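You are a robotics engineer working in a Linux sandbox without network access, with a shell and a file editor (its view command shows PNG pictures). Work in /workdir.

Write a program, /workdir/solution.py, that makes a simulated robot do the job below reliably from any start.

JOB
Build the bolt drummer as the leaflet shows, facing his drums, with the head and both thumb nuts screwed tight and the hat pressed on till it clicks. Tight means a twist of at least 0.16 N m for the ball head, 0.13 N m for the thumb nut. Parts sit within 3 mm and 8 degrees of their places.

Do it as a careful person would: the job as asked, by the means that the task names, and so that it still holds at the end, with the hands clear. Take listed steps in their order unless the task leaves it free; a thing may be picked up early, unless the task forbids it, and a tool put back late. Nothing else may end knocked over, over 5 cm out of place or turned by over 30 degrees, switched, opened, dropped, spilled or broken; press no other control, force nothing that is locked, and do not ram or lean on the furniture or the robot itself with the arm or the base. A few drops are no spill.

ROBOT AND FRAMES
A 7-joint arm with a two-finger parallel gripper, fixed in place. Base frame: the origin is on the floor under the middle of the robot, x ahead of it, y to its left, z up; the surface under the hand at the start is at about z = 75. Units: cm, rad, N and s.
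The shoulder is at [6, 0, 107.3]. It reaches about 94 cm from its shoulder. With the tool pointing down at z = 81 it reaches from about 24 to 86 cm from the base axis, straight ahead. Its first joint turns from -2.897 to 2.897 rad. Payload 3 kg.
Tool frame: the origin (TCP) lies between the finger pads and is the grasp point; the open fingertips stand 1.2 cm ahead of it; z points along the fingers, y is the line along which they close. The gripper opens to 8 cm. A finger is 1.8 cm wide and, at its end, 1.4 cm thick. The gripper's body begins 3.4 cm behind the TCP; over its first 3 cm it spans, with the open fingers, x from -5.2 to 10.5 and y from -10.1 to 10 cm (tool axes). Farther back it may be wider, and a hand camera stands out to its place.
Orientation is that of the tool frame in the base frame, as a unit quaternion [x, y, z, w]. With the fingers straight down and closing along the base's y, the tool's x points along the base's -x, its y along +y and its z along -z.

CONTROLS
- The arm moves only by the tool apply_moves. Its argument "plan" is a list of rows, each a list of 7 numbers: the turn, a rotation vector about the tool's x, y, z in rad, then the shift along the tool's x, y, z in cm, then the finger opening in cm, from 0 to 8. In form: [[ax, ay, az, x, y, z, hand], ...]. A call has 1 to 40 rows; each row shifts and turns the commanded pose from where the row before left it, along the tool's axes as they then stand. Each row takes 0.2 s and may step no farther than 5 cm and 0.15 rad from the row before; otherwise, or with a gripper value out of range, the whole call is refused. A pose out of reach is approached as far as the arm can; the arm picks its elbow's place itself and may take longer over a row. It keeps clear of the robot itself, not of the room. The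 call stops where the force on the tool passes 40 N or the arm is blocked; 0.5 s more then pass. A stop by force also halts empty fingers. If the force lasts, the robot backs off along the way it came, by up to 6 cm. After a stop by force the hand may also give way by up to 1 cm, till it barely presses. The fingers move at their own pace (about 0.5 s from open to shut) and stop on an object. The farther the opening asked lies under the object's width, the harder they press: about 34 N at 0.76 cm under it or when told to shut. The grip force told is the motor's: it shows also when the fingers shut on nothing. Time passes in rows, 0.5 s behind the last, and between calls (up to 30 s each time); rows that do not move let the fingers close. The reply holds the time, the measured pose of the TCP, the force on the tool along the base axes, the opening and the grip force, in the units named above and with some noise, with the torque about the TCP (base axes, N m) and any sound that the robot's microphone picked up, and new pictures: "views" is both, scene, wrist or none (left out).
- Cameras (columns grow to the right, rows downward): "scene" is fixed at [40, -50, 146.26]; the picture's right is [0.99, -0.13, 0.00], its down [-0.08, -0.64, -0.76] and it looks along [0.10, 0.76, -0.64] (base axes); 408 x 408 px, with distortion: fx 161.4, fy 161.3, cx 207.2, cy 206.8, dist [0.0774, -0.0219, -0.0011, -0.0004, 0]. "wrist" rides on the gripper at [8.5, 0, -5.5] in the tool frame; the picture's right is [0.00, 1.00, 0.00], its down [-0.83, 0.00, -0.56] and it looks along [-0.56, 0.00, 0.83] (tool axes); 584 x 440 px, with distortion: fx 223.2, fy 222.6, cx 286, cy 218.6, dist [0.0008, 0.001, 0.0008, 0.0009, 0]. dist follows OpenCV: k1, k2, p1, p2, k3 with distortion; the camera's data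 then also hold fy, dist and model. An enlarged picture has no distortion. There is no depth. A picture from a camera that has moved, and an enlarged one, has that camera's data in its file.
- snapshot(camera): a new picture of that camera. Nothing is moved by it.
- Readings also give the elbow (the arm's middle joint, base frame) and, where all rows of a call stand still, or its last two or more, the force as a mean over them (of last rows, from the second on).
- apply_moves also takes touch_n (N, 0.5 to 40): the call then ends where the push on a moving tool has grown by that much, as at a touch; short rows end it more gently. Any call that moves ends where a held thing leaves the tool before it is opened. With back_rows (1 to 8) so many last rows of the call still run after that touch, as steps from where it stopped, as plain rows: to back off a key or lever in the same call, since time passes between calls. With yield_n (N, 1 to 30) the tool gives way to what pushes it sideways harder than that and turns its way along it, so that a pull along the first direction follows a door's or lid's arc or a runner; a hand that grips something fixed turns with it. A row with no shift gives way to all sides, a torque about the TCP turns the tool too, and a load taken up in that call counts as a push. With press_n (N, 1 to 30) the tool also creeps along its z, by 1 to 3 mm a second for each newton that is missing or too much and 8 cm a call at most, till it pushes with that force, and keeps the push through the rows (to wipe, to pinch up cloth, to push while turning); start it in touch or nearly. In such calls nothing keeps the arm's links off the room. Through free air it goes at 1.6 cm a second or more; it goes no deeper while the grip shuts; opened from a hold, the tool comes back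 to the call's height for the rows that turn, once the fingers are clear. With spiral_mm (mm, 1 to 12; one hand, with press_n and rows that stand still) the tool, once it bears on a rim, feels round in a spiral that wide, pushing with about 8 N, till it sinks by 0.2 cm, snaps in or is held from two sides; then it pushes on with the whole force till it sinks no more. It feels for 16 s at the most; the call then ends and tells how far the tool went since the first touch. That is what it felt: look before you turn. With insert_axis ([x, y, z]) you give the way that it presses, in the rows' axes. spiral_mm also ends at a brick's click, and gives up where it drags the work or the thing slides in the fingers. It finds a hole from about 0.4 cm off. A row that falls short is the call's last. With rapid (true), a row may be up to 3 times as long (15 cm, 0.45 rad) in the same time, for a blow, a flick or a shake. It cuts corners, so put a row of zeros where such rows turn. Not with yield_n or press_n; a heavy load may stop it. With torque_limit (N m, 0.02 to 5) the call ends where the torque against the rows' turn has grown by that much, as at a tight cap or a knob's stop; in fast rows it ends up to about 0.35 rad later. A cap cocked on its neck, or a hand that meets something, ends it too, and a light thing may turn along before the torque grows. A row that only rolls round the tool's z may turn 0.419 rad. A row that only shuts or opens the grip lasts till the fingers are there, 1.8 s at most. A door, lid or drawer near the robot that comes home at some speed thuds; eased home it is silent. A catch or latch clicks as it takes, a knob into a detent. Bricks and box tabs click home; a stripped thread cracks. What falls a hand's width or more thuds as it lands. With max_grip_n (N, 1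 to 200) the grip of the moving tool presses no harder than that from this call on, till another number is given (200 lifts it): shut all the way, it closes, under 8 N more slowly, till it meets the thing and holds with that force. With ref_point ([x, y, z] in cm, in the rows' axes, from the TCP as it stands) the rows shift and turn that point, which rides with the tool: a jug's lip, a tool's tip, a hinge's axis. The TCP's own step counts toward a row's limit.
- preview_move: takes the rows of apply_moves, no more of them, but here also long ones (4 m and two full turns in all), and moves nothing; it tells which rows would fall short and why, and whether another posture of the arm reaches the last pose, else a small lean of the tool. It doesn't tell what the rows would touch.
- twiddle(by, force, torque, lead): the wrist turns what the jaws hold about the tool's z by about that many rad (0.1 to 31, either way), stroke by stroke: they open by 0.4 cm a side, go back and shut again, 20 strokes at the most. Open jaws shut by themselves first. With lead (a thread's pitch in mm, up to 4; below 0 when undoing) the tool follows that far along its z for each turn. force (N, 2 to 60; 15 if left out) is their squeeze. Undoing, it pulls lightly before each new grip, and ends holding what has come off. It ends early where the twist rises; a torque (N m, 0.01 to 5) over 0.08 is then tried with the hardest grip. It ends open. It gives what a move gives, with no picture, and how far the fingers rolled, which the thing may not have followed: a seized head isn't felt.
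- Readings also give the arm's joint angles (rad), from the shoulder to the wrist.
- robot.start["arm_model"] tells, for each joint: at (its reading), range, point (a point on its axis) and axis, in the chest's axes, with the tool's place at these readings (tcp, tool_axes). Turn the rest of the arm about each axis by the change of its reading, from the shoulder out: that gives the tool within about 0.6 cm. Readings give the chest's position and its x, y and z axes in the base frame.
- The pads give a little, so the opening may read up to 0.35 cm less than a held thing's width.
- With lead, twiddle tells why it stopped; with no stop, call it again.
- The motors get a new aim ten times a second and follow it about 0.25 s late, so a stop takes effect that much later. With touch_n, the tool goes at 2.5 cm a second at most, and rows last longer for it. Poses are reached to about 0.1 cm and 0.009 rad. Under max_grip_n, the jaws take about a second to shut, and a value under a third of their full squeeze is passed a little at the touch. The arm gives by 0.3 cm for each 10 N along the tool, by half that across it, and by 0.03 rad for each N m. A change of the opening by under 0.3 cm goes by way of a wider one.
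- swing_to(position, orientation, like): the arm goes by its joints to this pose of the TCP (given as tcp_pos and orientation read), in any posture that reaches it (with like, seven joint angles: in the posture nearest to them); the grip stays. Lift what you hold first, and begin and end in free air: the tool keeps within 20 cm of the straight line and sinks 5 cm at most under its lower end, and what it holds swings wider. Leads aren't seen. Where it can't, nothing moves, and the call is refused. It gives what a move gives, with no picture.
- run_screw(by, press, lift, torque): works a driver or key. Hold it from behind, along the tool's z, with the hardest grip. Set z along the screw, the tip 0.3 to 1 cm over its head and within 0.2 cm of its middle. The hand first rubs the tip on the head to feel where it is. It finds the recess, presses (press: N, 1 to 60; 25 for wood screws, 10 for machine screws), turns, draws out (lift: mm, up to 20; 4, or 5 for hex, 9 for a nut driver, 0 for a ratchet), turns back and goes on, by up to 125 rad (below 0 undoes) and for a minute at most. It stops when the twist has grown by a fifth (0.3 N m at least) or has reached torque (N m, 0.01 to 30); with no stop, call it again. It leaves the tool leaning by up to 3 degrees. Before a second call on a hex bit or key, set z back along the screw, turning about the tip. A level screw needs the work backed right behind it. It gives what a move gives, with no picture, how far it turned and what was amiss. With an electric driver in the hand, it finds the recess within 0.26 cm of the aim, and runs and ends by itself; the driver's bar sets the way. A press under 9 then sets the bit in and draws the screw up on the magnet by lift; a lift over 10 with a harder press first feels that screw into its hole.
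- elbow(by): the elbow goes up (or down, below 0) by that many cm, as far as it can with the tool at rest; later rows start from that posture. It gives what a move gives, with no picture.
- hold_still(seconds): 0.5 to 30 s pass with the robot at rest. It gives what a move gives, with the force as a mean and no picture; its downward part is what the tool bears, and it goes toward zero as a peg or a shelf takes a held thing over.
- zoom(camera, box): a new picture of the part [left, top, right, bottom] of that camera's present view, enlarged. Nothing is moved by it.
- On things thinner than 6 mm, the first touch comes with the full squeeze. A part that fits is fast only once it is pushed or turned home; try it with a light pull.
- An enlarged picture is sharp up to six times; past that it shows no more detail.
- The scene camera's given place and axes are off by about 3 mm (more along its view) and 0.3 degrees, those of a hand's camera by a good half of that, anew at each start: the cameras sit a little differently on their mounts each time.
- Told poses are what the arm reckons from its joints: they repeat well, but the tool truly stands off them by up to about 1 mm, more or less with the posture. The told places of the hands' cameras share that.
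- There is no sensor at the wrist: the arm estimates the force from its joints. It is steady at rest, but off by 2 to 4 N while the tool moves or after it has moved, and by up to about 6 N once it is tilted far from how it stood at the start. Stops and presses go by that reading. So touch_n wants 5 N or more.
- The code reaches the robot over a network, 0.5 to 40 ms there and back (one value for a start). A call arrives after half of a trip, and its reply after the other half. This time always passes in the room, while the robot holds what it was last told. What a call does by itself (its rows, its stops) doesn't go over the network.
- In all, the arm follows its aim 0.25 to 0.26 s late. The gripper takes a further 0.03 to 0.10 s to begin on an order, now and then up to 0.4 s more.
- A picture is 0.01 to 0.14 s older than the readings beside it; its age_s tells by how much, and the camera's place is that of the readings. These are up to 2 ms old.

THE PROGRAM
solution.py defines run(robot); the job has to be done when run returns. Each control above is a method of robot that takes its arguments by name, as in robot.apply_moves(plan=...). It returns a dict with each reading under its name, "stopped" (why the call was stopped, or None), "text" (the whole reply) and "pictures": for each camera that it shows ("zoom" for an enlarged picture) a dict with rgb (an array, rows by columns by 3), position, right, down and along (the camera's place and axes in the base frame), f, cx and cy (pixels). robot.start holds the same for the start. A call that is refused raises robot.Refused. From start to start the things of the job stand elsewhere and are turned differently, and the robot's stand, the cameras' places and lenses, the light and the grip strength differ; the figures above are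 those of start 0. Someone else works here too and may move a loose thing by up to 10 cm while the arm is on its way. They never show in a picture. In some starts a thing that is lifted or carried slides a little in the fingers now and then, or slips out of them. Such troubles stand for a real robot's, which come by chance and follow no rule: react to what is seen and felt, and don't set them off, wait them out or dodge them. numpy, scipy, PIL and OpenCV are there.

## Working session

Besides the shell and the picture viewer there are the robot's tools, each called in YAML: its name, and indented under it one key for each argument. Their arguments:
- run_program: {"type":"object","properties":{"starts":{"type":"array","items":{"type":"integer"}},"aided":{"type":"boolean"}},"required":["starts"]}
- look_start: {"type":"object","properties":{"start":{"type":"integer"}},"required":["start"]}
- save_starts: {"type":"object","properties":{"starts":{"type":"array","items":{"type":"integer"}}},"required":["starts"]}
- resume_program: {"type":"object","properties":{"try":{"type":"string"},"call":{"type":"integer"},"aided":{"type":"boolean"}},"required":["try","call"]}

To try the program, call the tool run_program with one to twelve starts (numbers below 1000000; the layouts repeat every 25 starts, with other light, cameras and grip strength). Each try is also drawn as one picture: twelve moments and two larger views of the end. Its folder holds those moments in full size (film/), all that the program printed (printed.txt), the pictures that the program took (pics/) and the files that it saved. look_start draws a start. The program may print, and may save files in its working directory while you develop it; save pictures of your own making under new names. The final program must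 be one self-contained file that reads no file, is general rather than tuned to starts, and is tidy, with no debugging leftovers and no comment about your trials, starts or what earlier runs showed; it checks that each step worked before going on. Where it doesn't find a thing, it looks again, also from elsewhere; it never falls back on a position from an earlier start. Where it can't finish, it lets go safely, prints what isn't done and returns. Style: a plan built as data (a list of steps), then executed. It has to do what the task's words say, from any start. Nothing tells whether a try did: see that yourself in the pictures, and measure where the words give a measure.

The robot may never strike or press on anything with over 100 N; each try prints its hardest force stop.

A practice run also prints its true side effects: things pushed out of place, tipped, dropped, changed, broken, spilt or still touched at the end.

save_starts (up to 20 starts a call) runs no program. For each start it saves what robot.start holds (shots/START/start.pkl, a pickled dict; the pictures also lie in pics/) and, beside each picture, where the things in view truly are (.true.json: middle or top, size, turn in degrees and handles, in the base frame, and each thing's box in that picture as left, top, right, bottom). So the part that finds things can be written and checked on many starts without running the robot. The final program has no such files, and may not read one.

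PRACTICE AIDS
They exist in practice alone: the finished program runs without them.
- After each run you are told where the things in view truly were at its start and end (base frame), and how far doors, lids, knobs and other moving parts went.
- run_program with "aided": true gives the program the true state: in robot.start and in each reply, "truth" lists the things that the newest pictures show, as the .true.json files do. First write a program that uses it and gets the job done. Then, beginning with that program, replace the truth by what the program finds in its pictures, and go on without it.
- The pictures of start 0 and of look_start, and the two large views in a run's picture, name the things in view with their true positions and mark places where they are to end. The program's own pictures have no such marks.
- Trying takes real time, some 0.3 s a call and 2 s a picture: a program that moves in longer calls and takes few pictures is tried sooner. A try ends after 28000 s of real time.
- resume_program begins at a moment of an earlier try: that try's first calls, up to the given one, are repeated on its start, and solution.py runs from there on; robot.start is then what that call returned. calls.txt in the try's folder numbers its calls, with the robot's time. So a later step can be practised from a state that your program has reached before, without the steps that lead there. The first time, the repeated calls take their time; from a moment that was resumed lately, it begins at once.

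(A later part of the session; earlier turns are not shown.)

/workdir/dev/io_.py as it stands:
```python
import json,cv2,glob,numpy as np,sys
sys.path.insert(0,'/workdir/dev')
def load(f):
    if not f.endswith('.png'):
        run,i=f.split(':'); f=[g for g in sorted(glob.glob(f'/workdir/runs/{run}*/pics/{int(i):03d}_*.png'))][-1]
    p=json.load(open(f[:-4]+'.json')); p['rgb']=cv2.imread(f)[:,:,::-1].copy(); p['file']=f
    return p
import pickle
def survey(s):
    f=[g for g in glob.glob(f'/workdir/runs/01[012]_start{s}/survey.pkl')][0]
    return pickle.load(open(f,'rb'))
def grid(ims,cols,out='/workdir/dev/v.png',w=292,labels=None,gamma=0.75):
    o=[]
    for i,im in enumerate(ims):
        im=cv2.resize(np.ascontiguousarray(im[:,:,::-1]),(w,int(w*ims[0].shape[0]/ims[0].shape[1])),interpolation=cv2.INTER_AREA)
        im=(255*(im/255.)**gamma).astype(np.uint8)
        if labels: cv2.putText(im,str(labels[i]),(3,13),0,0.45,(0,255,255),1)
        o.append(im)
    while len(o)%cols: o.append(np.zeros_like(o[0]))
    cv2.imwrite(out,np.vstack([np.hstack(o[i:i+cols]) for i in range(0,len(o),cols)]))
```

```bash
cd /workdir; cat src/j_build.py; cat dev/seg.sh dev/holds.py dev/x_log.py dev/x_trace.py
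```

```text
# ---------------------------------------------------------------- handling the parts

CARRYING, HARDEST = 20, 200  # grips
SIDESTEPS = [(-6.5, 0, -1), (0, 6, -1), (0, -6, -1), (4, 0, -4)]  # to a second place to look from, in the tool's axes
NUDGES = [(0, 0), (0.1, 0), (-0.1, 0), (0, 0.1), (0, -0.1)]  # tries at a post, along and across the camera's view


class Hold(NamedTuple):
    """A part in the fingers."""
    name: str
    pose: np.ndarray  # in the tool's frame
    width: float

    @property
    def kind(self):
        return KIT[self.name]

    @property
    def load(self):
        cloud = self.kind.shape.cloud
        return [Block(carry(self.pose, corners(*zip(cloud.min(0), cloud.max(0)))))]


class Handler:
    """Picks parts up and puts them down."""

    def __init__(self, arm, bench):
        self.arm, self.bench, self.hold, self.shunned, self.last_seen = arm, bench, None, [], None

    def planner(self, name, part=None):
        return Planner(KIT[name], self.bench.room(part), self.arm.shoulder, self.shunned)

    def look_twice(self, near, points):
        """Views of some points from a place to the side of a tool pose, and then from that pose."""
        arm, room, load, views = self.arm, self.bench.room(), self.hold.load if self.hold else (), []
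        fars = [shift(z=3) @ near @ shift(*step) for step in SIDESTEPS]
        fars = [shift(z=max(room.headroom(far, 8, 1.2), room.rise(far, load, 1.5), 0)) @ far for far in fars]
        for pose in fars[np.argmin(np.minimum(arm.strain(fars), 9) + (0, 0.8, 0.8, 1.5))], near:
            arm.travel(pose, room, load)
            views.append(arm.look(points))
        return views

    def fetch(self, name, seat):
        """Takes a loose part in a grasp that suits its seat; where there is none, it first lays the part otherwise."""
        for _ in range(4):
            if self.arm.crooked:
                self.arm.straighten()
            part = self.bench.find(name, self.last_seen)
            self.last_seen = part.middle
            move, opening = self.approach(part, seat)
            self.pick(part, move.grasp, opening)
            if move.seat is seat:
                return
            self.park(move.seat)
        raise Setback("it can't be laid so as to suit its seat")

    def plan(self, part, seat):
        return self.planner(part.name, part).plan(part.pose, seat)

    def approach(self, part, seat):
        """Goes over a part and measures it there; tells the move to make with it, and the opening to take it with."""
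        arm, move = self.arm, self.plan(part, seat)
        for _ in range(3):
            arm.opening = min(move.grasp.span + 2.5, 8) if move else 8.0
            near = shift(z=5) @ part.pose @ move.grasp.pose if move else self.bench.stations(part.middle, [Z * 8])[0]
            self.inspect(part, near)
            planner = self.planner(part.name, part)
            for again in (False, True):
                move = self.plan(part, seat) if again else move
                opening = move and planner.opening(part, move.grasp)
                if opening and np.abs(shift(z=5) @ part.pose @ move.grasp.pose - near)[:3, :3].max() < 0.3:
                    return move, opening
            if move is None:
                break
        raise Setback("there is no way to take it")

    def inspect(self, part, near):
        """Measures a loose part anew from close by; where it is not there, it is struck off."""
        bench, shape = self.bench, part.kind.shape
        views = self.look_twice(near, about(carry(part.pose, shape.centre), shape.radius + 1))
        covers = FITTINGS + bench.bodies(part)
        swept = sweep(shape, [part.pose], views, (1.2 * X, 1.2 * Y), 0.1, covers)
        seen = likelier(*(settled(part.name, pose, views, covers, 0.25) for pose in (part.pose, swept)))
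        for names, share in (([part.name], 1), (sorted(set(bench.unbuilt) - {part.name}), 1 / 3)):
            rivals = judged(guesses_about(part.middle, views, names, share), views, covers, 3)
            seen = likelier(seen, rivals[0]) if rivals else seen
        still_there = fit(seen.kind.shape, seen.pose, views[1:], loose(0.001, 0.001), 0.01, covers).support > 0.22
        if not (still_there and believable(seen, views, covers)):
            bench.strike_off(part)
            raise Setback("it is not where it was seen")
        if seen.name != part.name:
            bench.strike_off(part)
            self.last_seen = bench.enter(seen)
            raise Setback(f"that is a {seen.name}")
        part.pose, part.support, part.proof = seen.pose, seen.support, seen.proof

    def pick(self, part, grasp, opening):
        arm, tool = self.arm, part.pose @ grasp.pose
        arm.opening = opening
        arm.move(shift(z=5) @ tool, shift(z=2.5) @ tool, pace=2.0)
        arm.settle(shift(z=2.5) @ tool)
        arm.feel(tool, 0.3)
        self.shunned.append(tool)
        if length(arm.tool[:3, 3] - tool[:3, 3]) > 0.25:
            raise Setback("the fingers met something on their way down")
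        arm.grip(0, max_grip_n=CARRYING)
        if not grasp.width - 0.5 < arm.width < grasp.width + 0.35:
            arm.grip(opening)
            raise Setback("the fingers did not close on it")
        self.shunned.pop()
        self.bench.loose.remove(part)
        self.hold = Hold(part.name, inverse(arm.tool) @ tool @ inverse(grasp.closed), grasp.width)
        arm.rise(1.5, pace=0.5)
        self.check_hold()

    def check_hold(self):
        if self.arm.width < 0.3:
            self.hold, self.last_seen = None, self.arm.tool[:3, 3]
            raise Setback("it slipped from the fingers")

    def measure_hold(self, view):
        """Settles how the part lies in the fingers, where it may have slid or swung."""
        tool, shape = self.arm.tool, self.hold.kind.shape
        guesses = [tool @ turn(Y * swing) @ self.hold.pose for swing in np.arange(-0.7, 0.71, 0.07)]
        swept = sweep(shape, guesses, [view], tool[:3, [0, 2]].T, 0.1)
        freedom = loose((0.02, 0.06, 0.02), (0.1, 0.03, 0.1), tool)
        match = likelier(*(fit(shape, pose, [view], freedom, 0.2, pivot=tool[:3, 3])
                           for pose in (tool @ self.hold.pose, swept)))
        if match.support > 0.2:
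            self.hold = self.hold._replace(pose=inverse(tool) @ match.pose)

    def measure_post(self, views, tip):
        """Moves the arm's origin so that the post or stud with that tip is where the views show it."""
        shape, pose = next((part.body for part in self.bench.built if gap_to(tip, [part.body]) < 0.1), (PLINTH, HERE))
        covers = [body for body in self.bench.bodies() if body[0] is not shape]
        views[-1].covers.append((self.hold.kind.shape, self.arm.tool @ self.hold.pose))
        swept = sweep(shape, [pose], views, (0.6 * X, 0.6 * Y), 0.06, covers)
        match = likelier(*(fit(shape, start, views, loose(0.001, 0.1), 0.15, covers, tip) for start in (pose, swept)))
        if match.support > 0.15:
            self.arm.origin = self.arm.origin @ shift(*(carry(match.pose @ inverse(pose), tip) - tip)[:2])

    def seating(self, seat, near=None):
        """The tool's pose with the held part on a seat, and how far above that to let go."""
        _, pose, height = self.planner(self.hold.name).put(self.hold.pose, self.hold.width, seat._replace(slack=0.3), near)
        if pose is None:
            raise Setback("it lies in the fingers so that it can't be put there")
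        return pose @ inverse(self.hold.pose), height

    def aim(self, seat):
        """Carries the part over a seat and measures both; tells their seating."""
        kind, tool = self.hold.kind, self.seating(seat, self.arm.tool if self.over(seat) else None)[0]
        trunk = carry(seat.pose, kind.trunk)
        tip, over = np.append(trunk.mean(0)[:2], trunk[:, 2].min() + seat.lead), shift(z=seat.lead + 1.6)
        views = self.look_twice(over @ tool, np.vstack([about(tip, 2.2), carry(over @ seat.pose, kind.shape.cloud)]))
        self.check_hold()
        self.measure_hold(views[1])
        if seat.lead:
            self.measure_post(views, tip)
        return self.seating(seat, tool)

    def over(self, seat):
        return length((self.arm.tool @ self.hold.pose - seat.pose)[:2, 3]) < 1

    def enter(self, seat):
        """Brings the held part onto the end of its post; tells their seating."""
        arm = self.arm
        for nudge in NUDGES:
            tool, height = self.aim(seat)
            along = unit((arm.camera(tool).eye - tool[:3, 3]) * (1, 1, 0))
            tool = shift(*nudge[0] * along + nudge[1] * np.cross(Z, along)) @ tool
            arm.move(shift(z=seat.lead + 1.6) @ tool, shift(z=seat.lead + 0.4) @ tool, pace=1.0)
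            arm.settle(shift(z=seat.lead + 0.4) @ tool)
            arm.feel(shift(z=max(seat.lead - 0.7, height)) @ tool, 0.12)
            self.check_hold()
            if arm.tool[2, 3] - tool[2, 3] < seat.lead - min(0.42, 0.55 * seat.lead):
                return tool, height
            arm.move(shift(z=seat.lead + 1.6) @ tool, pace=1.0)
        raise Setback("it does not go onto its post")

    def let_go(self):
        """Opens the fingers and lifts them a little."""
        self.arm.grip(self.arm.width + LETTING_GO + 0.08)
        self.hold = None
        self.arm.rise(1.5, pace=0.5)

    def park(self, seat):
        """Puts the held part down on the board."""
        tool, height = self.aim(seat)
        self.arm.move(shift(z=1.6) @ tool)
        self.arm.feel(shift(z=height + 0.03) @ tool, 0.15)
        self.check_hold()
        part = Part(self.hold.name, self.arm.tool @ self.hold.pose)
        self.bench.loose.append(part)
        self.last_seen = part.middle
        self.let_go()

    def set_down(self):
        """Puts the held part down on a free place of the board, however it lies in the fingers."""
        arm, room, hold = self.arm, self.bench.room(), self.hold
        spots = self.planner(hold.name).free_spots()
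        tools = [shift(*spot) @ turn(Z * yaw) @ placed(arm.tool, 8 * Z) for spot in spots for yaw in np.arange(-3, 3, 0.5)]
        heights = np.array([room.headroom(tool, hold.width + LETTING_GO) for tool in tools])
        best = np.argmin(np.minimum(arm.strain(tools), 9) + heights)
        lowest = carry(tools[best] @ hold.pose, hold.kind.shape.cloud)[:, 2].min()
        arm.travel(tools[best], room, hold.load)
        arm.feel(shift(z=max(heights[best], BOARD - lowest - 0.3)) @ tools[best], 0.25)
        self.last_seen = arm.tool[:3, 3]
        self.let_go()

    def recover(self):
        """Leaves the hand empty and clear of everything."""
        for _ in range(3):
            with suppress(Setback):
                if self.hold:
                    self.check_hold()
                    self.set_down()
                return self.arm.rise(max(self.bench.room().headroom(self.arm.tool, self.arm.width, 2.0), 3.0))
            with suppress(Setback):
                self.arm.straighten()


# ---------------------------------------------------------------- building

class Thread(NamedTuple):
    pitch: float
    entry: float  # how far above its seat the part takes
    grip: float  # how far above its seat the fingers turn it
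    spare: float  # turns beyond its seat that quick strokes may go
    stroke: float  # the length of the strokes that tighten it
    strokes: int  # how many of them are made in one go
    twist: float  # what the wrist is to feel at their end


class Step(NamedTuple):
    action: str  # a method of Builder
    name: str  # of the part
    seat: Seat
    thread: Thread = None


class Builder(Handler):
    """Carries out steps."""

    def __init__(self, arm, bench):
        super().__init__(arm, bench)
        self.part = None  # the step's part, once it is on its post

    def do(self, step):
        self.part, self.shunned, self.last_seen = None, [], None
        for _ in range(7):
            try:
                return getattr(self, step.action)(step)
            except Setback as setback:
                print(f"{step.name}: {setback}")
                self.recover()
        raise Failure(f"the {step.name} could not be put on")

    def put_on(self, name, seat):
        """Fetches a part and lets it down its post, unless that is done."""
        if not self.part:
            self.fetch(name, seat)
            tool, height = self.enter(seat)
            self.arm.feel(shift(z=height + 0.03) @ tool, 0.3)
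            self.leave(Part(name, tool @ self.hold.pose))

    def leave(self, part):
        self.part = part
        self.bench.built.append(part)
        self.let_go()

    def take_back(self, trouble):
        """Counts the step's part as loose again."""
        self.bench.built.remove(self.part)
        self.bench.loose.append(self.part)
        self.part = None
        raise Setback(trouble)

    def gauge(self, seat):
        """Measures the step's part on its post; tells how far it is above a seat, or None where it doesn't show."""
        arm, part, shape = self.arm, self.part, self.part.kind.shape
        arm.rise(max(seat.pose[2, 3] + seat.lead + part.kind.height + 2.5 - arm.tool[2, 3], 1.0))
        view = arm.look(np.vstack([about(carry(shift(z=z) @ seat.pose, shape.centre), shape.radius) for z in (0, seat.lead)]))
        covers = FITTINGS + self.bench.bodies(part)
        rest = shift(*carry(seat.pose, Z * part.kind.height / 2) - part.middle) @ part.pose
        yaws = np.arange(-0.5, 0.51, 0.1) if part.kind.sides else [0]
        swept = sweep(shape, [shift(z=seat.lead / 2) @ rest @ turn(Z * yaw) for yaw in yaws], [view],
                      [Z * (seat.lead / 2 + 0.3)], 0.06, covers)
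        freedom = loose((0.02, 0.02, 0.08), (0.03, 0.03, 0.15))
        match = likelier(*(fit(shape, pose, [view], freedom, 0.15, covers, pose[:3, 3]) for pose in (rest, swept)))
        if match.support < 0.22:
            return None
        part.pose = match.pose
        return part.middle[2] - carry(rest, Z * part.kind.height / 2)[2]

    def slide_on(self, step):
        self.put_on(step.name, step.seat)
        height = self.gauge(step.seat)
        if height is None:
            return
        if height > 0.3:
            self.take_back("it hangs above its seat")
        if self.part.kind.sides == 1 and length(turn_between(step.seat.pose, self.part.pose)) > deg(4.5):
            self.take_back("it has turned on its way down")

    def press_on(self, step):
        arm = self.arm
        if not self.part:
            self.fetch(step.name, step.seat)
            arm.clicked = False
            tool, _ = self.enter(step.seat)
            self.press(shift(z=-0.8) @ tool)
            self.leave(Part(step.name, tool @ self.hold.pose))
        if self.gauge(step.seat) is None and not arm.clicked:
            self.take_back("it is not on its stud")
        if not arm.clicked:
            top = self.bench.stations(carry(step.seat.pose, Z * self.part.kind.height), [Z * 1.2])[0]
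            arm.opening = 0.0
            arm.travel(shift(z=1.5) @ top, self.bench.room())
            self.press(shift(z=-0.8) @ top)
            arm.rise(2.0)
        if not arm.clicked:
            raise Setback("it has not clicked")

    def press(self, limit):
        """Goes down in small steps till something clicks or bears hard, or down to a limit."""
        arm = self.arm
        free = arm.reading["ft_force"][2]
        for _ in range(int((arm.tool[2, 3] - limit[2, 3]) / 0.1)):
            if arm.clicked or arm.reading["ft_force"][2] - free > 20:
                return
            arm.run_rows(arm.rows(arm.tool, shift(z=-0.1) @ arm.tool, 1.0))

    def screw_on(self, step):
        seat, thread = step.seat, step.thread
        self.put_on(step.name, Seat(shift(z=thread.entry) @ seat.pose, seat.lead - thread.entry))
        height = self.gauge(seat)
        if height is None:
            self.take_back("it is not on its post")
        wrench = Wrench(self.arm, self.bench.room(self.part), self.part, seat.pose[2, 3] + thread.grip)
        wrench.take_up(self.bench.room())
        wrench.run_down(2 * np.pi * (min(height, thread.entry) / thread.pitch + thread.spare))
        tight = wrench.tighten(thread)
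        self.arm.rise(1.5, pace=0.5)
        if not tight:
            raise Setback("it is not yet tight")
        if (self.gauge(seat) or 0) > 0.25:
            raise Setback("it binds above its seat")


class Wrench:
    """The upright hand turning a part on its post, stroke by stroke, within the angle that is free for it."""

    def __init__(self, arm, room, part, z):
        self.arm, width = arm, part.kind.pinches[0].width
        self.shut, self.opened = max(width - 1.0, 0), width + 0.6
        out = part.pose[:3, 3] - arm.shoulder
        tools = [downward(np.arctan2(out[1], out[0]) - roll, (*part.pose[:2, 3], z)) for roll in np.arange(-3.2, 1.7, 0.05)]
        free = np.isfinite(arm.strain(tools)) & [room.headroom(tool, self.opened, 0.15) <= 0 for tool in tools]
        runs = [list(run) for is_free, run in groupby(range(len(tools)), free.__getitem__) if is_free]
        run = max(runs, key=len, default=[])
        if len(run) < 8:
            raise Failure(f"there is no room to turn the {part.name}")
        spare = max((len(run) - 60) // 2, 0)
        self.start, self.angle = tools[run[spare]], 0.05 * (len(run) - 1 - 2 * spare)

    def take_up(self, room):
        self.arm.opening = self.opened
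        self.arm.travel(shift(z=3) @ self.start, room)
        self.arm.settle(shift(z=3) @ self.start)
        self.arm.grip(self.opened, max_grip_n=HARDEST)
        self.arm.feel(self.start, 0.3)
        self.arm.settle(self.start)

    def roll(self, by, opening):
        count = int(np.ceil(abs(by) / 0.4))
        return [[0, 0, by / count, 0, 0, 0, opening]] * count

    def forth(self, by):
        """Grips, bears down a little, and turns."""
        return [[0] * 6 + [self.shut], [0] * 5 + [0.06, self.shut], *self.roll(by, self.shut)]

    def release(self):
        return [[0] * 6 + [self.opened]] * 2

    def back(self, by):
        return [[0] * 5 + [-0.06, self.opened], *self.roll(-by, self.opened), [0] * 6 + [self.opened]]

    def run(self, rows):
        if not self.arm.run_rows(rows):
            self.arm.grip(self.opened)
            raise Setback(self.arm.reading["stopped"])

    def run_down(self, angle):
        count = max(int(np.ceil(angle / self.angle)), 0)
        for _ in range(count):
            self.run(self.forth(angle / count) + [[0] * 6 + [self.shut]] + self.release() + self.back(angle / count))

    def twist(self, stroke):
        """Makes a stroke; tells the twist that the wrist is rid of when the fingers open."""
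        self.run([[0] * 6 + [self.shut], *self.roll(stroke, self.shut)])
        held = self.arm.reading["ft_torque"][2]
        self.run(self.release())
        return held - self.arm.reading["ft_torque"][2]

    def tighten(self, thread):
        """Turns on till the part has twice held against its twist; tells whether it came to that."""
        twists, turned = [], 0.0
        for _ in range(thread.strokes):
            if turned + thread.stroke > self.angle:
                self.run(self.roll(-turned, self.opened))
                turned = 0.0
            twists.append(self.twist(thread.stroke))
            turned += thread.stroke
            if sum(felt >= thread.twist for felt in twists[-6:]) >= 2:
                return True
        return False
#!/bin/bash
# seg.sh RUN START name [occurrence] : that step's log
awk -v n="===== $3 call" -v k="${4:-1}" 'index($0,"=====")>0{on=0} index($0,n)>0{c++; if(c==k)on=1} on' /workdir/runs/$1_start$2/log.txt | sed -E 's/ q \[[^]]*\]//; s/ tz \S+//; s/  +/ /g; s/stopped in row/ROW/; s/: the force on the tool changed by as much as was asked.*/ TOUCH/' | cut -c1-${W:-190}
exec(open('/workdir/dev/lib.py').read())
import re,os
def cases(run):
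    out=[]
    for d in sorted(glob.glob(f'/workdir/runs/{run}_start*')):
        L={int(l.split()[0]):l for l in open(d+'/log.txt') if l[0].isdigit()}
        for f in sorted(glob.glob(d+'/look*.pkl')):
            n=int(f[-8:-4]); k=pickle.load(open(f,'rb'))
            T=[(m[0],np.array(m[1].split(),float),int(m[2]),int(m[3])) for m in re.findall(r'\[([a-z -]+) \[([^\]]*)\] tilt (\d+) turn (-?\d+)\]',L[n])]
            k.update(id=f"{d.split('start')[1]}:{n}",truth=T,file=f); out.append(k)
    return out
def views_of(k): return [View(p,pose,[(fingers(round(k['width'],1)),t)]) for p,pose,t in k['views']]
def hold_cases(run):
    out=[]
    for k in cases(run):
        if k['hold']:
            name,pose,w=k['hold'][:3]; P=k['tool']@pose; c=carry(P,KIT[name].shape.centre)
            t=min(k['truth'],key=lambda t:length(t[1]-c),default=None)
            k.update(name=name,P=P,t=t if t is not None and length(t[1]-c)<3 else None); out.append(k)
    return out
import pickle,time
np.set_printoptions(precision=2,suppress=True,linewidth=170,legacy='1.25')
_LOG=open('log.txt','w',buffering=1); _N=[0]
def note(*a): print('   #',*a,file=_LOG)
class Logged:
    def __init__(s,robot): s.r=robot; s.things=[]
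    def __getattr__(s,k):
        f=getattr(s.r,k)
        if k in('start','Refused'): return f
        def g(**a):
            r=f(**a); _N[0]+=1
            for t in r.get('truth') or []:
                if not any(t['name']==o['name'] and length(np.subtract(t['centre'],o['centre']))<.3 for o in s.things): s.things.append(t)
            if 'tcp_pos' in r and k not in('zoom','snapshot'):
                o=_ARM[0].origin if _ARM else np.eye(4)
                print(_N[0],k[:5],len(a.get('plan',[])),*[f'{x}={y}' for x,y in a.items() if x not in('plan','like','position','orientation')],'t',r['clock'],carry(inverse(o),r['tcp_pos']),'w',r['grip_width'],'q',np.round(r['joint angles'],1),'f',np.round(r['ft_force']),'tz',r['ft_torque'][2],(r['stopped'] or '')[:90],*[l for l in r['text'].split('\n') if 'heard' in l],file=_LOG)
            else:
                o=_ARM[0].origin if _ARM else np.eye(4); yaw=np.degrees(np.arctan2(o[1,0],o[0,0]))
                print(_N[0],k,*[f"[{t['name']} {carry(inverse(o),t['centre']).round(2)} tilt {t.get('tilt')} turn {(t['yaw']-yaw+180)%360-180:.0f}]" for t in r.get('truth') or [] if _CUR[0] is None or t['name'].endswith(_CUR[0])],file=_LOG)
            return r
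        return g
_CUR=['?']; _ARM=[]; _init=Arm.__init__
def _new(self,robot): _init(self,robot); _ARM[:]=[self]
Arm.__init__=_new
import sys
def _fmt(p): return f'{p[:3,3].round(2)} z{p[:3,2].round(2)} yaw {np.degrees(np.arctan2(p[1,0],p[0,0])):.1f}'
_fit=fit; _SAVE=[]
def fit(shape,pose,views,*a,**k):
    m=_fit(shape,pose,views,*a,**k); f=sys._getframe(1)
    while f.f_code.co_name.startswith('<'): f=f.f_back
    n=f.f_code.co_name
    if n in('measure_hold','measure_post','gauge','inspect'):
        piv=f.f_locals.get('tip',carry(pose,shape.centre))
        note(n,f'sup {m.support:.2f} proof {m.proof:.1f} d',(carry(m.pose@inverse(pose),piv)-piv).round(2),'rot',np.degrees(turn_between(pose,m.pose)).round(1),'at',_fmt(m.pose))
    return m
def _wrap(cls,name,before=None,after=None):
    g=getattr(cls,name)
    def h(self,*a,**k):
        if before: before(self,*a,**k)
        t=time.time(); r=g(self,*a,**k)
        if after: after(self,r,time.time()-t,*a,**k)
        return r
    setattr(cls,name,h)
_T0=time.time()
def _state(self,step):
    note('=====',step.name,'call',_N[0],'real',round(time.time()-_T0),'clock',self.arm.reading['clock'])
    b=self.bench; a=self.arm; _CUR[0]=step.name
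    pickle.dump(dict(call=_N[0],step=[s is step for s in PLAN].index(True),origin=a.origin,corr=a.correction,opening=a.opening,shoulder=a.shoulder,loose=[(p.name,p.pose,p.support,p.proof) for p in b.loose],built=[(p.name,p.pose) for p in b.built]),open(f'state{[s is step for s in PLAN].index(True):02d}.pkl','wb'))
_wrap(Builder,'do',before=_state)
_wrap(Bench,'survey',before=lambda s,x,y:note('survey',x,y,s.missing),after=lambda s,r,t,x,y:[note('  ',p.name,_fmt(p.pose),f'{p.support:.2f} {p.proof:.1f}') for p in s.loose]+[note('missing',s.missing,round(t))])
def _lean(T): return round(np.degrees(angle(T[:3,2],-Z)))
_wrap(Handler,'plan',after=lambda s,m,t,part,seat:note('plan',part.name,m and f'cost {m.cost:.1f} w {m.grasp.width} lean {_lean(part.pose@m.grasp.pose)} {"direct" if m.seat is seat else "DETOUR "+_fmt(m.seat.pose)}',f't {t:.1f}'))
_wrap(Handler,'inspect',before=lambda s,p,near:note('inspect',p.name,_fmt(p.pose)),after=lambda s,r,t,p,near:note('seen',_fmt(p.pose),f'sup {p.support:.2f} proof {p.proof:.1f}'))
_wrap(Handler,'seating',after=lambda s,r,t,*a:note('seating lean',_lean(r[0]),'h',round(r[1],2),r[0][:3,3].round(2)))
_wrap(Handler,'recover',before=lambda s:note('RECOVER',repr(sys.exc_info()[1])))
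_wrap(Builder,'gauge',after=lambda s,r,t,seat:note('GAUGE',s.part.name,r and round(r,2),np.degrees(turn_between(seat.pose,s.part.pose)).round(1)))
_wrap(Wrench,'take_up',before=lambda s,room:note('sector',round(s.angle,2)))
def _look(s,v,t,near,points):
    pickle.dump(dict(views=[(x.picture,x.pose,x.covers[0][1]) for x in v],tool=s.arm.tool,width=s.arm.width,hold=s.hold and tuple(s.hold),built=[(p.name,p.pose) for p in s.bench.built],loose=[(p.name,p.pose) for p in s.bench.loose]),open(f'look{_N[0]:04d}.pkl','wb'))
_wrap(Handler,'look_twice',after=_look)
_wrap(Wrench,'twist',after=lambda s,r,t,stroke:_TW.append(round(100*r)))
_TW=[]
def _flush(tag): note('TWISTS',tag,_TW); _TW.clear()
_wrap(Wrench,'tighten',after=lambda s,r,t,th:_flush(r))
_wrap(Handler,'pick',after=lambda s,r,t,*a:note('picked w',s.arm.width,'force',s.arm.reading['gripper_force']))
_run=run
def run(robot):
    L=Logged(robot); _run(L)
    if 'truth' in robot.start:
        a=_ARM[0]; a.move(downward(AHEAD,(0,-3,101)))
        for x in (-8.2,0,8.2): _CUR[0]=None; a.look(about(np.array([x,7,83.]),3))
    print('real',round(time.time()-_T0),'calls',_N[0],'clock',_ARM[0].reading['clock'])
```

```bash
cd /workdir; cp -r src dev/old/src_v5; cat runs/030_start5/printed.txt; W=170 dev/seg.sh 030 5 "thumb nut" 1 | head -70
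```

```text
thumb nut: stopped in row 12: the held thing left the tool; the commanded pose is now the measured one
thumb nut: stopped in row 24: the force on the tool passed its limit at 40 N (the readings are from after the stop); the commanded pose is now the measured one
thumb nut: the fingers met something on their way down
thumb nut: there is no way to take it
thumb nut: there is no way to take it
thumb nut: there is no way to take it
thumb nut: it is not where it was seen
thumb nut: it is not where it was seen
thumb nut: there is no way to take it
Stopped: the thumb nut could not be put on. Not done: thumb nut.
real 3813 calls 1130 clock 1816.0
 # ===== thumb nut call 633 real 2228 clock 1019.3
 # plan thumb nut cost 0.9 w 1.78 lean 8 direct t 0.0
 # inspect thumb nut [-21.34 -5.01 75.56] z[-0. 0. 1.] yaw -0.0
634 apply 8 t 1021.9 [-21.34 1.65 85.09] w 4.28 f [-0. 1. 1.] 
635 zoom
636 apply 5 t 1023.4 [-21.27 -4.91 82.96] w 4.28 f [0. 0. 2.] 
637 apply 2 t 1024.3 [-21.32 -4.92 81.98] w 4.28 f [ 0. -0. -1.] 
638 zoom
 # inspect sup 0.48 proof 5.6 d [-0. -0. 0.] rot [ 0. 0. -0.] at [-21.22 -5.17 75.66] z[ 0. -0. 1.] yaw -0.0
 # seen [-21.22 -5.17 75.66] z[ 0. -0. 1.] yaw -0.0 sup 0.34 proof 5.6
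639 apply 5 t 1026.3 [-21.25 -5.03 79.62] w 3.16 f [0. 0. 2.] 
640 apply 2 t 1027.4 [-21.17 -5.1 79.63] w 3.16 f [-0. -1. 2.] 
641 apply 2 t 1028.3 [-21.25 -5.04 79.74] w 3.16 f [ 1. -2. -0.] 
642 apply 2 t 1029.2 [-21.25 -5.05 79.62] w 3.16 f [ 1. -1. 0.] 
643 apply 9 touch_n=7 t 1031.5 [-21.2 -5.1 77.18] w 3.16 f [0. 1. 2.] 
644 apply 2 max_grip_n=20 t 1033.2 [-21.2 -5.09 77.18] w 1.73 f [1. 0. 1.] 
645 apply 4 t 1034.5 [-21.2 -5.13 78.66] w 1.73 f [-0. -0. -0.] 
 # picked w 1.73 force 20.5
 # seating lean 8 h 0 [-8.25 6.67 84.41]
646 apply 12 t 1038.1 [-12.88 11.28 89.66] w 0.0 f [-0. 1. -1.] ROW 12: the held thing left the tool; the commanded pose is now the measured on heard: thud
 # RECOVER Setback('ROW 12: the held thing left the tool; the commanded pose is now the measured one')
647 apply 5 t 1039.6 [-12.89 11.2 103.03] w 0.0 f [-1. -2. 0.] 
648 apply 12 t 1042.5 [ -2.97 -5.41 103.95] w 0.0 f [ 0. -1. -1.] 
649 swing 0 t 1044.0 [ -2.97 -5.41 103.97] w 0.0 f [-1. -1. 1.] 
650 apply 3 t 1045.1 [ -2.98 -5.44 107.02] w 0.0 f [-0. -0. -0.] 
 # plan thumb nut cost 0.2 w 1.78 lean 0 direct t 0.0
 # inspect thumb nut [25.11 -0.41 75.69] z[0. 0. 1.] yaw -0.1
651 apply 13 t 1048.5 [31.66 -0.46 86.57] w 4.25 f [1. 0. 1.] 
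652 apply 2 t 1049.4 [31.67 -0.45 86.25] w 4.25 f [-1. -0. -1.] 
653 zoom
654 apply 4 t 1050.8 [25.05 -0.32 84.64] w 4.25 f [ 0. 1. -0.] 
655 apply 2 t 1051.7 [25.09 -0.42 82.13] w 4.25 f [-2. -1. 0.] 
656 zoom
 # inspect sup 0.36 proof 3.5 d [-0. 0. -0.] rot [-0. 0. 0.] at [25.18 -0.56 75.69] z[0. 0. 1.] yaw -0.1
 # seen [25.18 -0.56 75.69] z[0. 0. 1.] yaw -0.1 sup 0.41 proof 8.2
657 apply 5 t 1053.7 [25.22 -0.62 79.7 ] w 3.37 f [-0. 3. 1.] 
658 apply 2 t 1054.6 [25.18 -0.56 79.62] w 3.37 f [-1. -0. -3.] 
659 apply 2 t 1055.5 [25.22 -0.54 79.73] w 3.37 f [-1. -1. -2.] 
660 apply 2 t 1056.4 [25.18 -0.51 79.71] w 3.37 f [-0. 0. -2.] 
661 apply 2 t 1057.3 [25.21 -0.59 79.59] w 3.37 f [-1. -0. -1.] 
662 apply 9 touch_n=7 t 1059.8 [25.21 -0.54 77.2 ] w 3.37 f [-1. 0. 0.] 
663 apply 2 max_grip_n=20 t 1061.3 [25.18 -0.6 77.27] w 1.7 f [-1. 1. 0.] 
664 apply 4 t 1062.6 [25.19 -0.64 78.69] w 1.7 f [-1. -0. -1.] 
 # picked w 1.7 force 20.3
 # seating lean 0 h 0 [-8.24 6.63 84.48]
665 apply 36 t 1067.8 [-0.52 1.4 82.29] w 1.7 f [ 1. -1. 0.] ROW 24: the force on the tool passed its limit at 40 N (the readings are from a
 # RECOVER Setback('ROW 24: the force on the tool passed its limit at 40 N (the readings are from after the stop); the commanded pose is now the measured one')
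666 apply 24 t 1073.2 [16.54 2.56 83.69] w 1.7 f [-3. 1. -0.] 
667 apply 28 touch_n=7 t 1079.3 [16.65 2.54 76.98] w 1.7 f [-0. -1. 1.] 
668 apply 2 t 1080.4 [16.65 2.54 76.99] w 2.58 f [-0. -1. 1.] 
669 apply 4 t 1081.7 [16.66 2.55 78.49] w 2.58 f [-2. -0. -1.] 
670 apply 3 t 1082.8 [16.64 2.52 81.49] w 2.58 f [-0. 1. 0.] 
 # survey (3.6545425176932227, 29.654542517693223) [-10.46 15.54] ['thumb nut', 'thumb nut']
671 apply 17 t 1086.8 [ 17.17 -12.95 97.96] w 7.99 f [1. 1. 1.] 
672 zoom
673 apply 7 t 1088.7 [ 3.17 -0.95 98.05] w 7.99 f [-0. -0. 1.] 
674 zoom
675 apply 10 t 1091.7 [ 30.22 -12.98 97.93] w 7.99 f [-1. 2. -0.] 
676 zoom
677 apply 7 t 1093.6 [16.02 -0.97 98.04] w 7.99 f [-1. -2. 1.] 
678 zoom
679 apply 6 t 1095.8 [30.2 -0.01 97.92] w 7.99 f [ 0. -1. -1.] 
680 zoom
681 apply 7 t 1097.7 [16.13 12.09 98.05] w 7.99 f [-1. 1. 2.] 
682 zoom
683 apply 6 t 1099.8 [17.24 -0.02 97.93] w 7.99 f [-2. -2. 1.] 
684 zoom
685 apply 7 t 1101.7 [ 3.18 12.17 98.06] w 7.99 f [0. 1. 0.] 
686 zoom
 # thumb nut [16.52 2.47 75.6 ] z[0. 0. 1.] yaw -0.0 0.46 10.4
```

```bash
cd /workdir; for s in 0 2 3 4 8 9 13 16 18 19 22; do echo "== $s"; cat runs/030_start$s/printed.txt | cut -c1-150; done; grep -n "passed\|40 N\|over 40" runs/030_start4/log.txt | cut -c1-260
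```

```text
== 0
long nut: it is not where it was seen
The drummer is built.
real 3364 calls 930 clock 1516.9
== 2
arm nut: it slipped from the fingers
arm nut: there is no way to take it
arm nut: there is no way to take it
arm nut: there is no way to take it
arm nut: there is no way to take it
arm nut: there is no way to take it
arm nut: there is no way to take it
Stopped: the arm nut could not be put on. Not done: arm nut, large cymbal, felt washer, ball head, small cymbal, hat, thumb nut, thumb nut.
real 1394 calls 434 clock 688.2
== 3
thumb nut: it is not where it was seen
thumb nut: it is not yet tight
The drummer is built.
real 3604 calls 870 clock 1529.8
== 4
arm nut: it slipped from the fingers
hat: it is not where it was seen
thumb nut: it is not on its post
thumb nut: there is no way to take it
thumb nut: there is no way to take it
thumb nut: there is no way to take it
thumb nut: there is no way to take it
thumb nut: there is no way to take it
thumb nut: there is no way to take it
Stopped: the thumb nut could not be put on. Not done: thumb nut, thumb nut.
real 2439 calls 752 clock 1205.6
== 8
brass sleeve: it is not where it was seen
brass sleeve: that is a felt washer
brass sleeve: that is a arm nut
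brass sleeve: it is not where it was seen
brass sleeve: it is not where it was seen
brass sleeve: it is not where it was seen
brass sleeve: it is not where it was seen
Stopped: the brass sleeve could not be put on. Not done: brass sleeve, long nut, ball bearing, wide washer, six-sided drum, copper drum, leg nut, tall
real 1584 calls 659 clock 913.9
== 9
arm nut: it slipped from the fingers
arm nut: there is no way to take it
arm nut: there is no way to take it
arm nut: there is no way to take it
arm nut: there is no way to take it
arm nut: there is no way to take it
arm nut: there is no way to take it
Stopped: the arm nut could not be put on. Not done: arm nut, large cymbal, felt washer, ball head, small cymbal, hat, thumb nut, thumb nut.
real 1399 calls 439 clock 690.8
== 13
ball bearing: stopped in row 3: the held thing left the tool; the commanded pose is now the measured one
steel sleeve: stopped in row 5: the held thing left the tool; the commanded pose is now the measured one
The drummer is built.
real 3661 calls 882 clock 1517.1
== 16
ball head: it is not yet tight
ball head: it is not yet tight
thumb nut: it is not yet tight
thumb nut: it is not yet tight
thumb nut: it is not yet tight
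thumb nut: it is not yet tight
thumb nut: it is not yet tight
The drummer is built.
real 4631 calls 1178 clock 1826.6
== 18
ball head: it is not where it was seen
The drummer is built.
real 3520 calls 934 clock 1598.8
== 19
long nut: it is not where it was seen
ball head: it is not yet tight
The drummer is built.
real 3857 calls 982 clock 1637.0
== 22
arm nut: stopped in row 3: the held thing left the tool; the commanded pose is now the measured one
arm nut: the fingers did not close on it
The drummer is built.
real 3402 calls 874 clock 1462.4
792:511 apply 2 max_grip_n=20 t 839.4 [-7.59 -6.84 77.59] w 1.24 q [ 1.3  0.5 -0.3  2.3  0.2  0.7 -0.2] f [1. 2. 5.] tz 0.0 stopped in row 1: the force on the tool passed its limit at 40 N (the readings are from af
```

```bash
cd /workdir; cat dev/lib.py | head -60; cat dev/tdiag.py; cat dev/tplan.py; grep -n "^66[3-6] " runs/030_start5/log.txt | cut -c1-250; head -c 1500 runs/030_start5/calls.txt; grep -n "^665" runs/030_start5/calls.txt | cut -c1-600
```

```text
import glob,sys
sys.path.insert(0,'/workdir/dev')
for _f in sorted(glob.glob('/workdir/src/*.py')): exec(compile(open(_f).read(),_f,'exec'))
from io_ import *
np.set_printoptions(precision=3,suppress=True,linewidth=150)
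def overlay(view,items,crop=None,covers=(),up=2,spacing=4):
    im=view.rgb.copy(); im=cv2.resize(im,None,fx=up,fy=up,interpolation=cv2.INTER_CUBIC); allp=[]
    for k,(sh,po) in enumerate(items):
        p,t=seen_outline(sh,po,view,covers,spacing); uv=(view.project(p)+0.5)*up-0.5; allp.append(uv)
        for u in uv: cv2.circle(im,(int(u[0]*16),int(u[1]*16)),14,[(0,255,0),(255,0,255),(255,255,0)][k%3],-1,cv2.LINE_AA,4)
    if crop:
        uv=np.vstack(allp)
        if len(uv):
            c=(uv.min(0)+uv.max(0))/2; h=max(((uv.max(0)-uv.min(0))/2*crop).max(),40*up)
            im=cv2.getRectSubPix(im,(int(2*h),int(2*h)),(float(c[0]),float(c[1])))
        else: im=im[:400,:400]
    return im
def support(shape,pose,views,sigma=1.0,covers=()):
    w=[]
    for v in views:
        p,t=seen_outline(shape,pose,v,covers)
        if len(p): w.append(Trace(v,p,t,3*sigma).match(np.zeros(len(p)),sigma)[1])
    return np.concatenate(w).mean()
def model():
    return pickle.load(open('/workdir/runs/013_start1/model.pkl','rb'))
def raw_outline(shape,eye,step):
    return joined([s.outline(eye,step) for s in shape.solids+((shape.bore,) if shape.bore else ())])
def pose6(x): return shift(*x[3:6])@turn(x[:3])
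def dimfit(make,p0,sd,pics,sig=(8,5,3,2,1.4,1,1,1),quiet=False):
    """make(p)->(items[(shape,pose,[pic idx])], corr or list of corr); p0, sd dicts"""
    names=[k for k in p0 if sd.get(k,0)>0]; p=dict(p0); base=[V(q) for q in pics]; told=[v.pose.copy() for v in base]
    S=np.array([sd[k] for k in names])
    def cams(c): return [t@(c[i] if isinstance(c,list) else c) for i,t in enumerate(told)]
    for s in sig:
        items,c=make(p); C=cams(c); rec=[]
        for k,(sh,po,idx) in enumerate(items):
            for i in idx:
                v=base[i]; v.pose=C[i]; eye=carry(inverse(po),v.eye); step=4.0/v.scale(carry(po,sh.centre))*1.00137
                P,T=raw_outline(sh,eye,step)
                keep=(np.abs(sh.distance(P))<0.004)&(length(np.cross(T,unit(eye-P)))>0.2)&v.shows(carry(po,P))
                keep[keep]=~sh.hides(P[keep],eye,sh.SIGHT_STEPS)
                if keep.any(): rec.append((k,i,step,keep,Trace(v,carry(po,P[keep]),T[keep]@po[:3,:3].T,3*s)))
        J=[np.zeros((r[3].sum(),len(names))) for r in rec]
        for j,n in enumerate(names):
            q=dict(p); q[n]+=1e-5; it,c=make(q); C=cams(c)
            for r,(k,i,step,keep,tr) in enumerate(rec):
                sh,po,_=it[k]; v=base[i]; v.pose=C[i]; P,_=raw_outline(sh,carry(inverse(po),v.eye),step)
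                if len(P)==len(keep):
                    d=((v.project(carry(po,P[keep]))-tr.pixels)*tr.normals).sum(1)/1e-5; d[np.abs(d)>5000]=0; J[r][:,j]=d
        x=np.zeros(len(names)); off=np.array([p[k]-p0[k] for k in names])
        for _ in range(8):
            N=np.diag(1/S**2); g=-(off+x)/S**2; W=[]
            for (k,i,step,keep,tr),j in zip(rec,J):
                gap,w=tr.match(j@x,s); A=j.T*w/(2*s)**2; N=N+A@j; g=g+A@gap; W.append(w)
            x+=np.linalg.solve(N,g)
        for n,d in zip(names,x): p[n]+=d
    if not quiet:
        e=np.sqrt(np.diag(np.linalg.inv(N)))
        print('support',round(np.concatenate(W).mean(),3),' '.join(f'{n}={p[n]:.3f}' + (f'(±{ee:.2f})' if ee>0.02 else '') for n,ee in zip(names,e)))
    items,c=make(p)
exec(open('/workdir/dev/lib.py').read())
import time
def lean(T): return round(np.degrees(angle(T[:3,2],-Z)))
def desc(T,sh):
    P=Posture(T,sh); return f"lean {lean(T)} z{T[:3,2].round(2)} x{T[:3,0].round(2)} at{T[:3,3].round(1)} sp {P.span:.1f} b {P.bend:.2f} sw {P.swivel:.1f} r {P.roll:.1f}"
s=int(sys.argv[1]); name=sys.argv[2].replace('_',' ')
sh=pickle.load(open(f'/workdir/dev/sh{s}.pkl','rb'))
L=[Part(n,p) for n,p in pickle.load(open(f'/workdir/dev/parts{s}.pkl','rb'))]; built=[]
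for st in PLAN:
    part=next((p for p in L if p.name==st.name),None)
    if part: L.remove(part)
    if st.name==name: break
    built.append(Part(st.name,st.seat.pose))
pl=Planner(part.kind,Room([p.body for p in L+built]),sh)
pk=pl.picks(part.pose,all_grasps(part.kind)); print('fair',len(pk.grasps),'of',len(all_grasps(part.kind)))
R=[(pk.best(i),i) for i in range(len(pk.grasps))]; R=sorted([r for r in R if np.isfinite(r[0][0])],key=lambda r:r[0][0]); print('feasible',len(R))
for (c,g),i in R[:8]: print(round(c,1),g.width,round(g.span,2),desc(part.pose@g.pose,sh))
if not R:
    for i in np.argsort(pk.bounds)[:10]:
        g=pk.grasps[i]; tools,b=pl.options(part.pose,[g.pose]); T=tools[0,b[0].argmin()]; room=pl.room.plus(part.body)
        print(round(pk.bounds[i],1),g.width,desc(T,sh),'touch',room.touches(T,fingers(round(g.span+.3,1)).solids,.08),np.round([room.rise(T,[b],.1 if k<2 else .3) for k,b in enumerate([*fingers(round(g.span+.7,1)).solids,*HAND])],1))
print('spots',pl.free_spots())
exec(open('/workdir/dev/lib.py').read())
import time
def lean(T): return round(np.degrees(angle(T[:3,2],-Z)))
def desc(T,sh):
    P=Posture(T,sh); return f"lean {lean(T)}{'c' if T[2,0]<-.1 else ''} sp {P.span:.1f} b {P.bend:.2f} sw {P.swivel:.1f} r {P.roll:.1f}"
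only=[a.replace('_',' ') for a in sys.argv[1:] if not a.isdigit() and a!='-v']
for s in map(int,[a for a in sys.argv[1:] if a.isdigit()]):
    try: sh=pickle.load(open(f'/workdir/dev/sh{s}.pkl','rb'))
    except: sh=data2(s)['shoulder']; pickle.dump(sh,open(f'/workdir/dev/sh{s}.pkl','wb'))
    loose_=[Part(n,p) for n,p in pickle.load(open(f'/workdir/dev/parts{s}.pkl','rb'))]; built=[]
    for st in PLAN:
        part=next((p for p in loose_ if p.name==st.name),None)
        if part:
            loose_.remove(part)
        if part and (not only or st.name in only):
            pl=Planner(part.kind,Room([p.body for p in loose_+built]),sh); t=time.time(); m=pl.plan(part.pose,st.seat)
            if m is None: print(s,f'{st.name:14s} NONE',part.middle.round(1),part.pose[:3,2].round(2),round(time.time()-t,1))
            else:
                c,pose,h=pl.put(inverse(m.grasp.closed),m.grasp.width,m.seat); tag='direct' if m.seat is st.seat else 'DETOUR'
                if '-v' in sys.argv or m.cost>4 or tag!='direct' or time.time()-t>6: print(s,f'{st.name:14s}',tag,f'cost {m.cost:.1f} g {m.grasp.cost:.2f} w {m.grasp.width:.2f} |',desc(part.pose@m.grasp.pose,sh),'|',desc(pose@m.grasp.closed,sh),f'h {h:.1f} t {time.time()-t:.0f}',flush=True)
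        built.append(Part(st.name,st.seat.pose))
998:663 apply 2 max_grip_n=20 t 1061.3 [25.18 -0.6  77.27] w 1.7 q [ 0.9  0.9 -0.1  1.6  0.2  0.7  0.7] f [-1.  1.  0.] tz 0.11 
999:664 apply 4 t 1062.6 [25.19 -0.64 78.69] w 1.7 q [ 0.9  0.8 -0.1  1.6  0.2  0.7  0.7] f [-1. -0. -1.] tz 0.13 
1002:665 apply 36 t 1067.8 [-0.52  1.4  82.29] w 1.7 q [ 0.7  0.5  0.4  2.2 -0.3  0.5 -1.3] f [ 1. -1.  0.] tz 0.02 stopped in row 24: the force on the tool passed its limit at 40 N (the readings are from a
1004:666 apply 24 t 1073.2 [16.54  2.56 83.69] w 1.7 q [ 0.9  0.6 -0.   1.8  0.   0.7  0.7] f [-3.  1. -0.] tz 0.04 
1 0.0 s snapshot
2 2.3 s apply_moves
3 5.8 s apply_moves
4 6.7 s swing_to
5 8.5 s apply_moves
6 8.5 s zoom
7 8.6 s zoom
8 10.9 s apply_moves
9 10.9 s zoom
10 10.9 s zoom
11 12.7 s apply_moves
12 12.7 s zoom
13 14.8 s apply_moves
14 14.8 s zoom
15 18.7 s zoom
16 18.8 s zoom
17 29.4 s apply_moves
18 29.4 s zoom
19 30.3 s apply_moves
20 33.6 s apply_moves
21 37.4 s swing_to
22 39.7 s apply_moves
23 39.7 s zoom
24 45.2 s apply_moves
25 45.2 s zoom
26 47.2 s apply_moves
27 47.2 s zoom
28 55.9 s apply_moves
29 55.9 s zoom
30 58.1 s apply_moves
31 58.1 s zoom
32 62.5 s apply_moves
33 62.5 s zoom
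34 64.8 s apply_moves
35 64.8 s zoom
36 68.8 s apply_moves
37 68.8 s zoom
38 71.1 s apply_moves
39 71.2 s zoom
40 77.7 s apply_moves
41 77.8 s zoom
42 79.7 s apply_moves
43 79.7 s zoom
44 86.5 s apply_moves
45 86.6 s zoom
46 88.7 s apply_moves
47 88.7 s zoom
48 99.0 s apply_moves
49 99.0 s zoom
50 101.2 s apply_moves
51 101.2 s zoom
52 104.4 s apply_moves
53 104.5 s zoom
54 106.6 s apply_moves
55 106.6 s zoom
56 112.2 s apply_moves
57 112.2 s zoom
58 114.3 s apply_moves
59 114.3 s zoom
60 117.7 s apply_moves
61 117.7 s zoom
62 119.8 s apply_moves
63 119.8 s zoom
64 121.8 s apply_moves
65 121.8 s zoom
66 123.9 s apply_moves
67 123.9 s zoom
68 129.3 s apply_moves
69 129.3 s zoom
70 131.1 s apply_moves
71 132.0 s apply_moves
72 132.0 s zoom
73 135.9 s apply_moves
74 136.8 s apply_moves
75 137.8 s apply_moves
76 140.1 s apply_moves
77 141.6 s apply_moves
78 142.9 s apply_moves
79 145.4 s apply_m665:665 1067.8 s apply_moves
```

```bash
cd /workdir; W=170 dev/seg.sh 030 4 "felt washer" 1 | head -50; ls runs/030_start5 | head -30
```

```text
 # ===== felt washer call 502 real 1625 clock 826.5
 # plan felt washer cost 0.4 w 1.4 lean 11 direct t 0.1
 # inspect felt washer [-7.51 -7. 76.46] z[ 0.03 -0.07 1. ] yaw 0.1
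503 apply 10 t 829.6 [-9.25 -0.6 85.19] w 3.9 f [ 1. -1. 2.] 
504 zoom [felt washer [-7.45 -6.98 76.72] tilt 0 turn 0]
505 apply 6 t 831.3 [-7.49 -6.9 82.78] w 3.9 f [ 1. -2. 2.] 
506 apply 2 t 832.2 [-7.47 -6.93 82.32] w 3.9 f [ 1. -1. 2.] 
507 zoom [felt washer [-7.45 -6.98 76.72] tilt 0 turn 0]
 # inspect sup 0.65 proof 4.6 d [-0. 0. 0.] rot [-0. -0. -0.] at [-7.51 -7.01 76.45] z[-0. 0. 1.] yaw -0.0
 # seen [-7.51 -7.01 76.45] z[-0. 0. 1.] yaw -0.0 sup 0.77 proof 11.2
508 apply 5 t 834.5 [-7.57 -6.93 79.78] w 3.02 f [-0. -1. 2.] 
509 apply 2 t 835.5 [-7.53 -6.84 79.81] w 3.02 f [ 0. -1. 2.] 
510 apply 9 touch_n=7 t 837.8 [-7.52 -6.85 77.38] w 3.02 f [ 1. -1. 2.] 
511 apply 2 max_grip_n=20 t 839.4 [-7.59 -6.84 77.59] w 1.24 f [1. 2. 5.] ROW 1: the force on the tool passed its limit at 40 N (the readings are from af
512 apply 4 t 840.7 [-7.51 -6.85 78.97] w 1.22 f [ 1. -2. 2.] 
 # picked w 1.22 force 19.1
 # seating lean 15 h 0.32 [-8.33 6.74 82.49]
513 apply 14 t 844.1 [-11.59 12.38 88.52] w 1.24 f [ 1. -0. 2.] 
514 zoom [felt washer [-11.55 12.25 87.82] tilt 21 turn 10]
515 apply 7 t 846.0 [-8.34 6.76 86.26] w 1.24 f [-0. -0. 2.] 
516 zoom [felt washer [-8.23 6.66 85.62] tilt 21 turn 10]
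 # measure_hold sup 0.15 proof -0.2 d [-0.05 0.11 0.06] rot [1.6 0.2 0. ] at [-8.27 6.74 85.17] z[ 0. -0.03 1. ] yaw 15.0
 # measure_hold sup 0.18 proof 0.0 d [-0.01 0.01 0.02] rot [-0.8 -0.1 -0. ] at [-8.3 6.76 85.48] z[ 0.28 -0.5 0.82] yaw 17.7
 # measure_post sup 0.70 proof 29.2 d [ 0. -0.01 0.02] rot [ 0. -0.1 0. ] at [0.15 0.05 0.03] z[-0. -0. 1.] yaw 0.0
 # measure_post sup 0.70 proof 29.2 d [ 0. -0.01 0.02] rot [ 0. -0.1 0. ] at [0.15 0.05 0.03] z[-0. -0. 1.] yaw 0.0
 # seating lean 15 h 0.32 [-8.33 6.74 82.49]
517 apply 5 t 848.7 [-8.32 6.67 85. ] w 1.22 f [ 0. -1. 1.] 
518 apply 2 t 849.7 [-8.28 6.76 84.99] w 1.22 f [ 0. -1. 1.] 
519 apply 2 t 850.6 [-8.38 6.81 85. ] w 1.22 f [-1. -2. 2.] 
520 apply 2 t 851.5 [-8.33 6.73 85.01] w 1.22 f [-0. -2. 2.] 
521 apply 10 touch_n=7 t 854.0 [-8.35 6.73 84.08] w 1.22 f [-0. -3. 5.] 
522 apply 5 touch_n=7 t 855.0 [-8.34 6.73 84.03] w 1.22 f [-0. -2. 2.] ROW 3 TOUCH
523 apply 2 t 856.1 [-8.34 6.73 84.03] w 2.12 f [ 0. -2. 1.] 
524 apply 4 t 857.5 [-8.36 6.73 85.52] w 2.12 f [ 1. -0. 2.] 
525 apply 2 t 858.5 [-8.35 6.71 86.8 ] w 2.12 f [ 0. -1. 1.] 
526 zoom [felt washer [-8.09 6.67 81.62] tilt 0 turn 25]
 # gauge sup 0.76 proof 5.0 d [0.03 0.02 0.07] rot [ 1.1 0.3 -0.1] at [-8.19 6.63 81.42] z[ 0.01 -0.02 1. ] yaw 14.9
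 # gauge sup 0.77 proof 5.0 d [0.03 0.02 0.02] rot [ 1.1 0.4 -0. ] at [-8.19 6.63 81.43] z[ 0.01 -0.02 1. ] yaw 15.0
 # GAUGE felt washer 0.07 [ 1. 0.5 14.9]
calls.txt
film
film.png
log.txt
look0072.pkl
look0083.pkl
look0098.pkl
look0109.pkl
look0122.pkl
look0134.pkl
look0145.pkl
look0155.pkl
look0164.pkl
look0179.pkl
look0188.pkl
look0204.pkl
look0216.pkl
look0229.pkl
look0240.pkl
look0251.pkl
look0260.pkl
look0272.pkl
look0282.pkl
look0295.pkl
look0307.pkl
look0319.pkl
look0328.pkl
look0344.pkl
look0357.pkl
look0373.pkl
```

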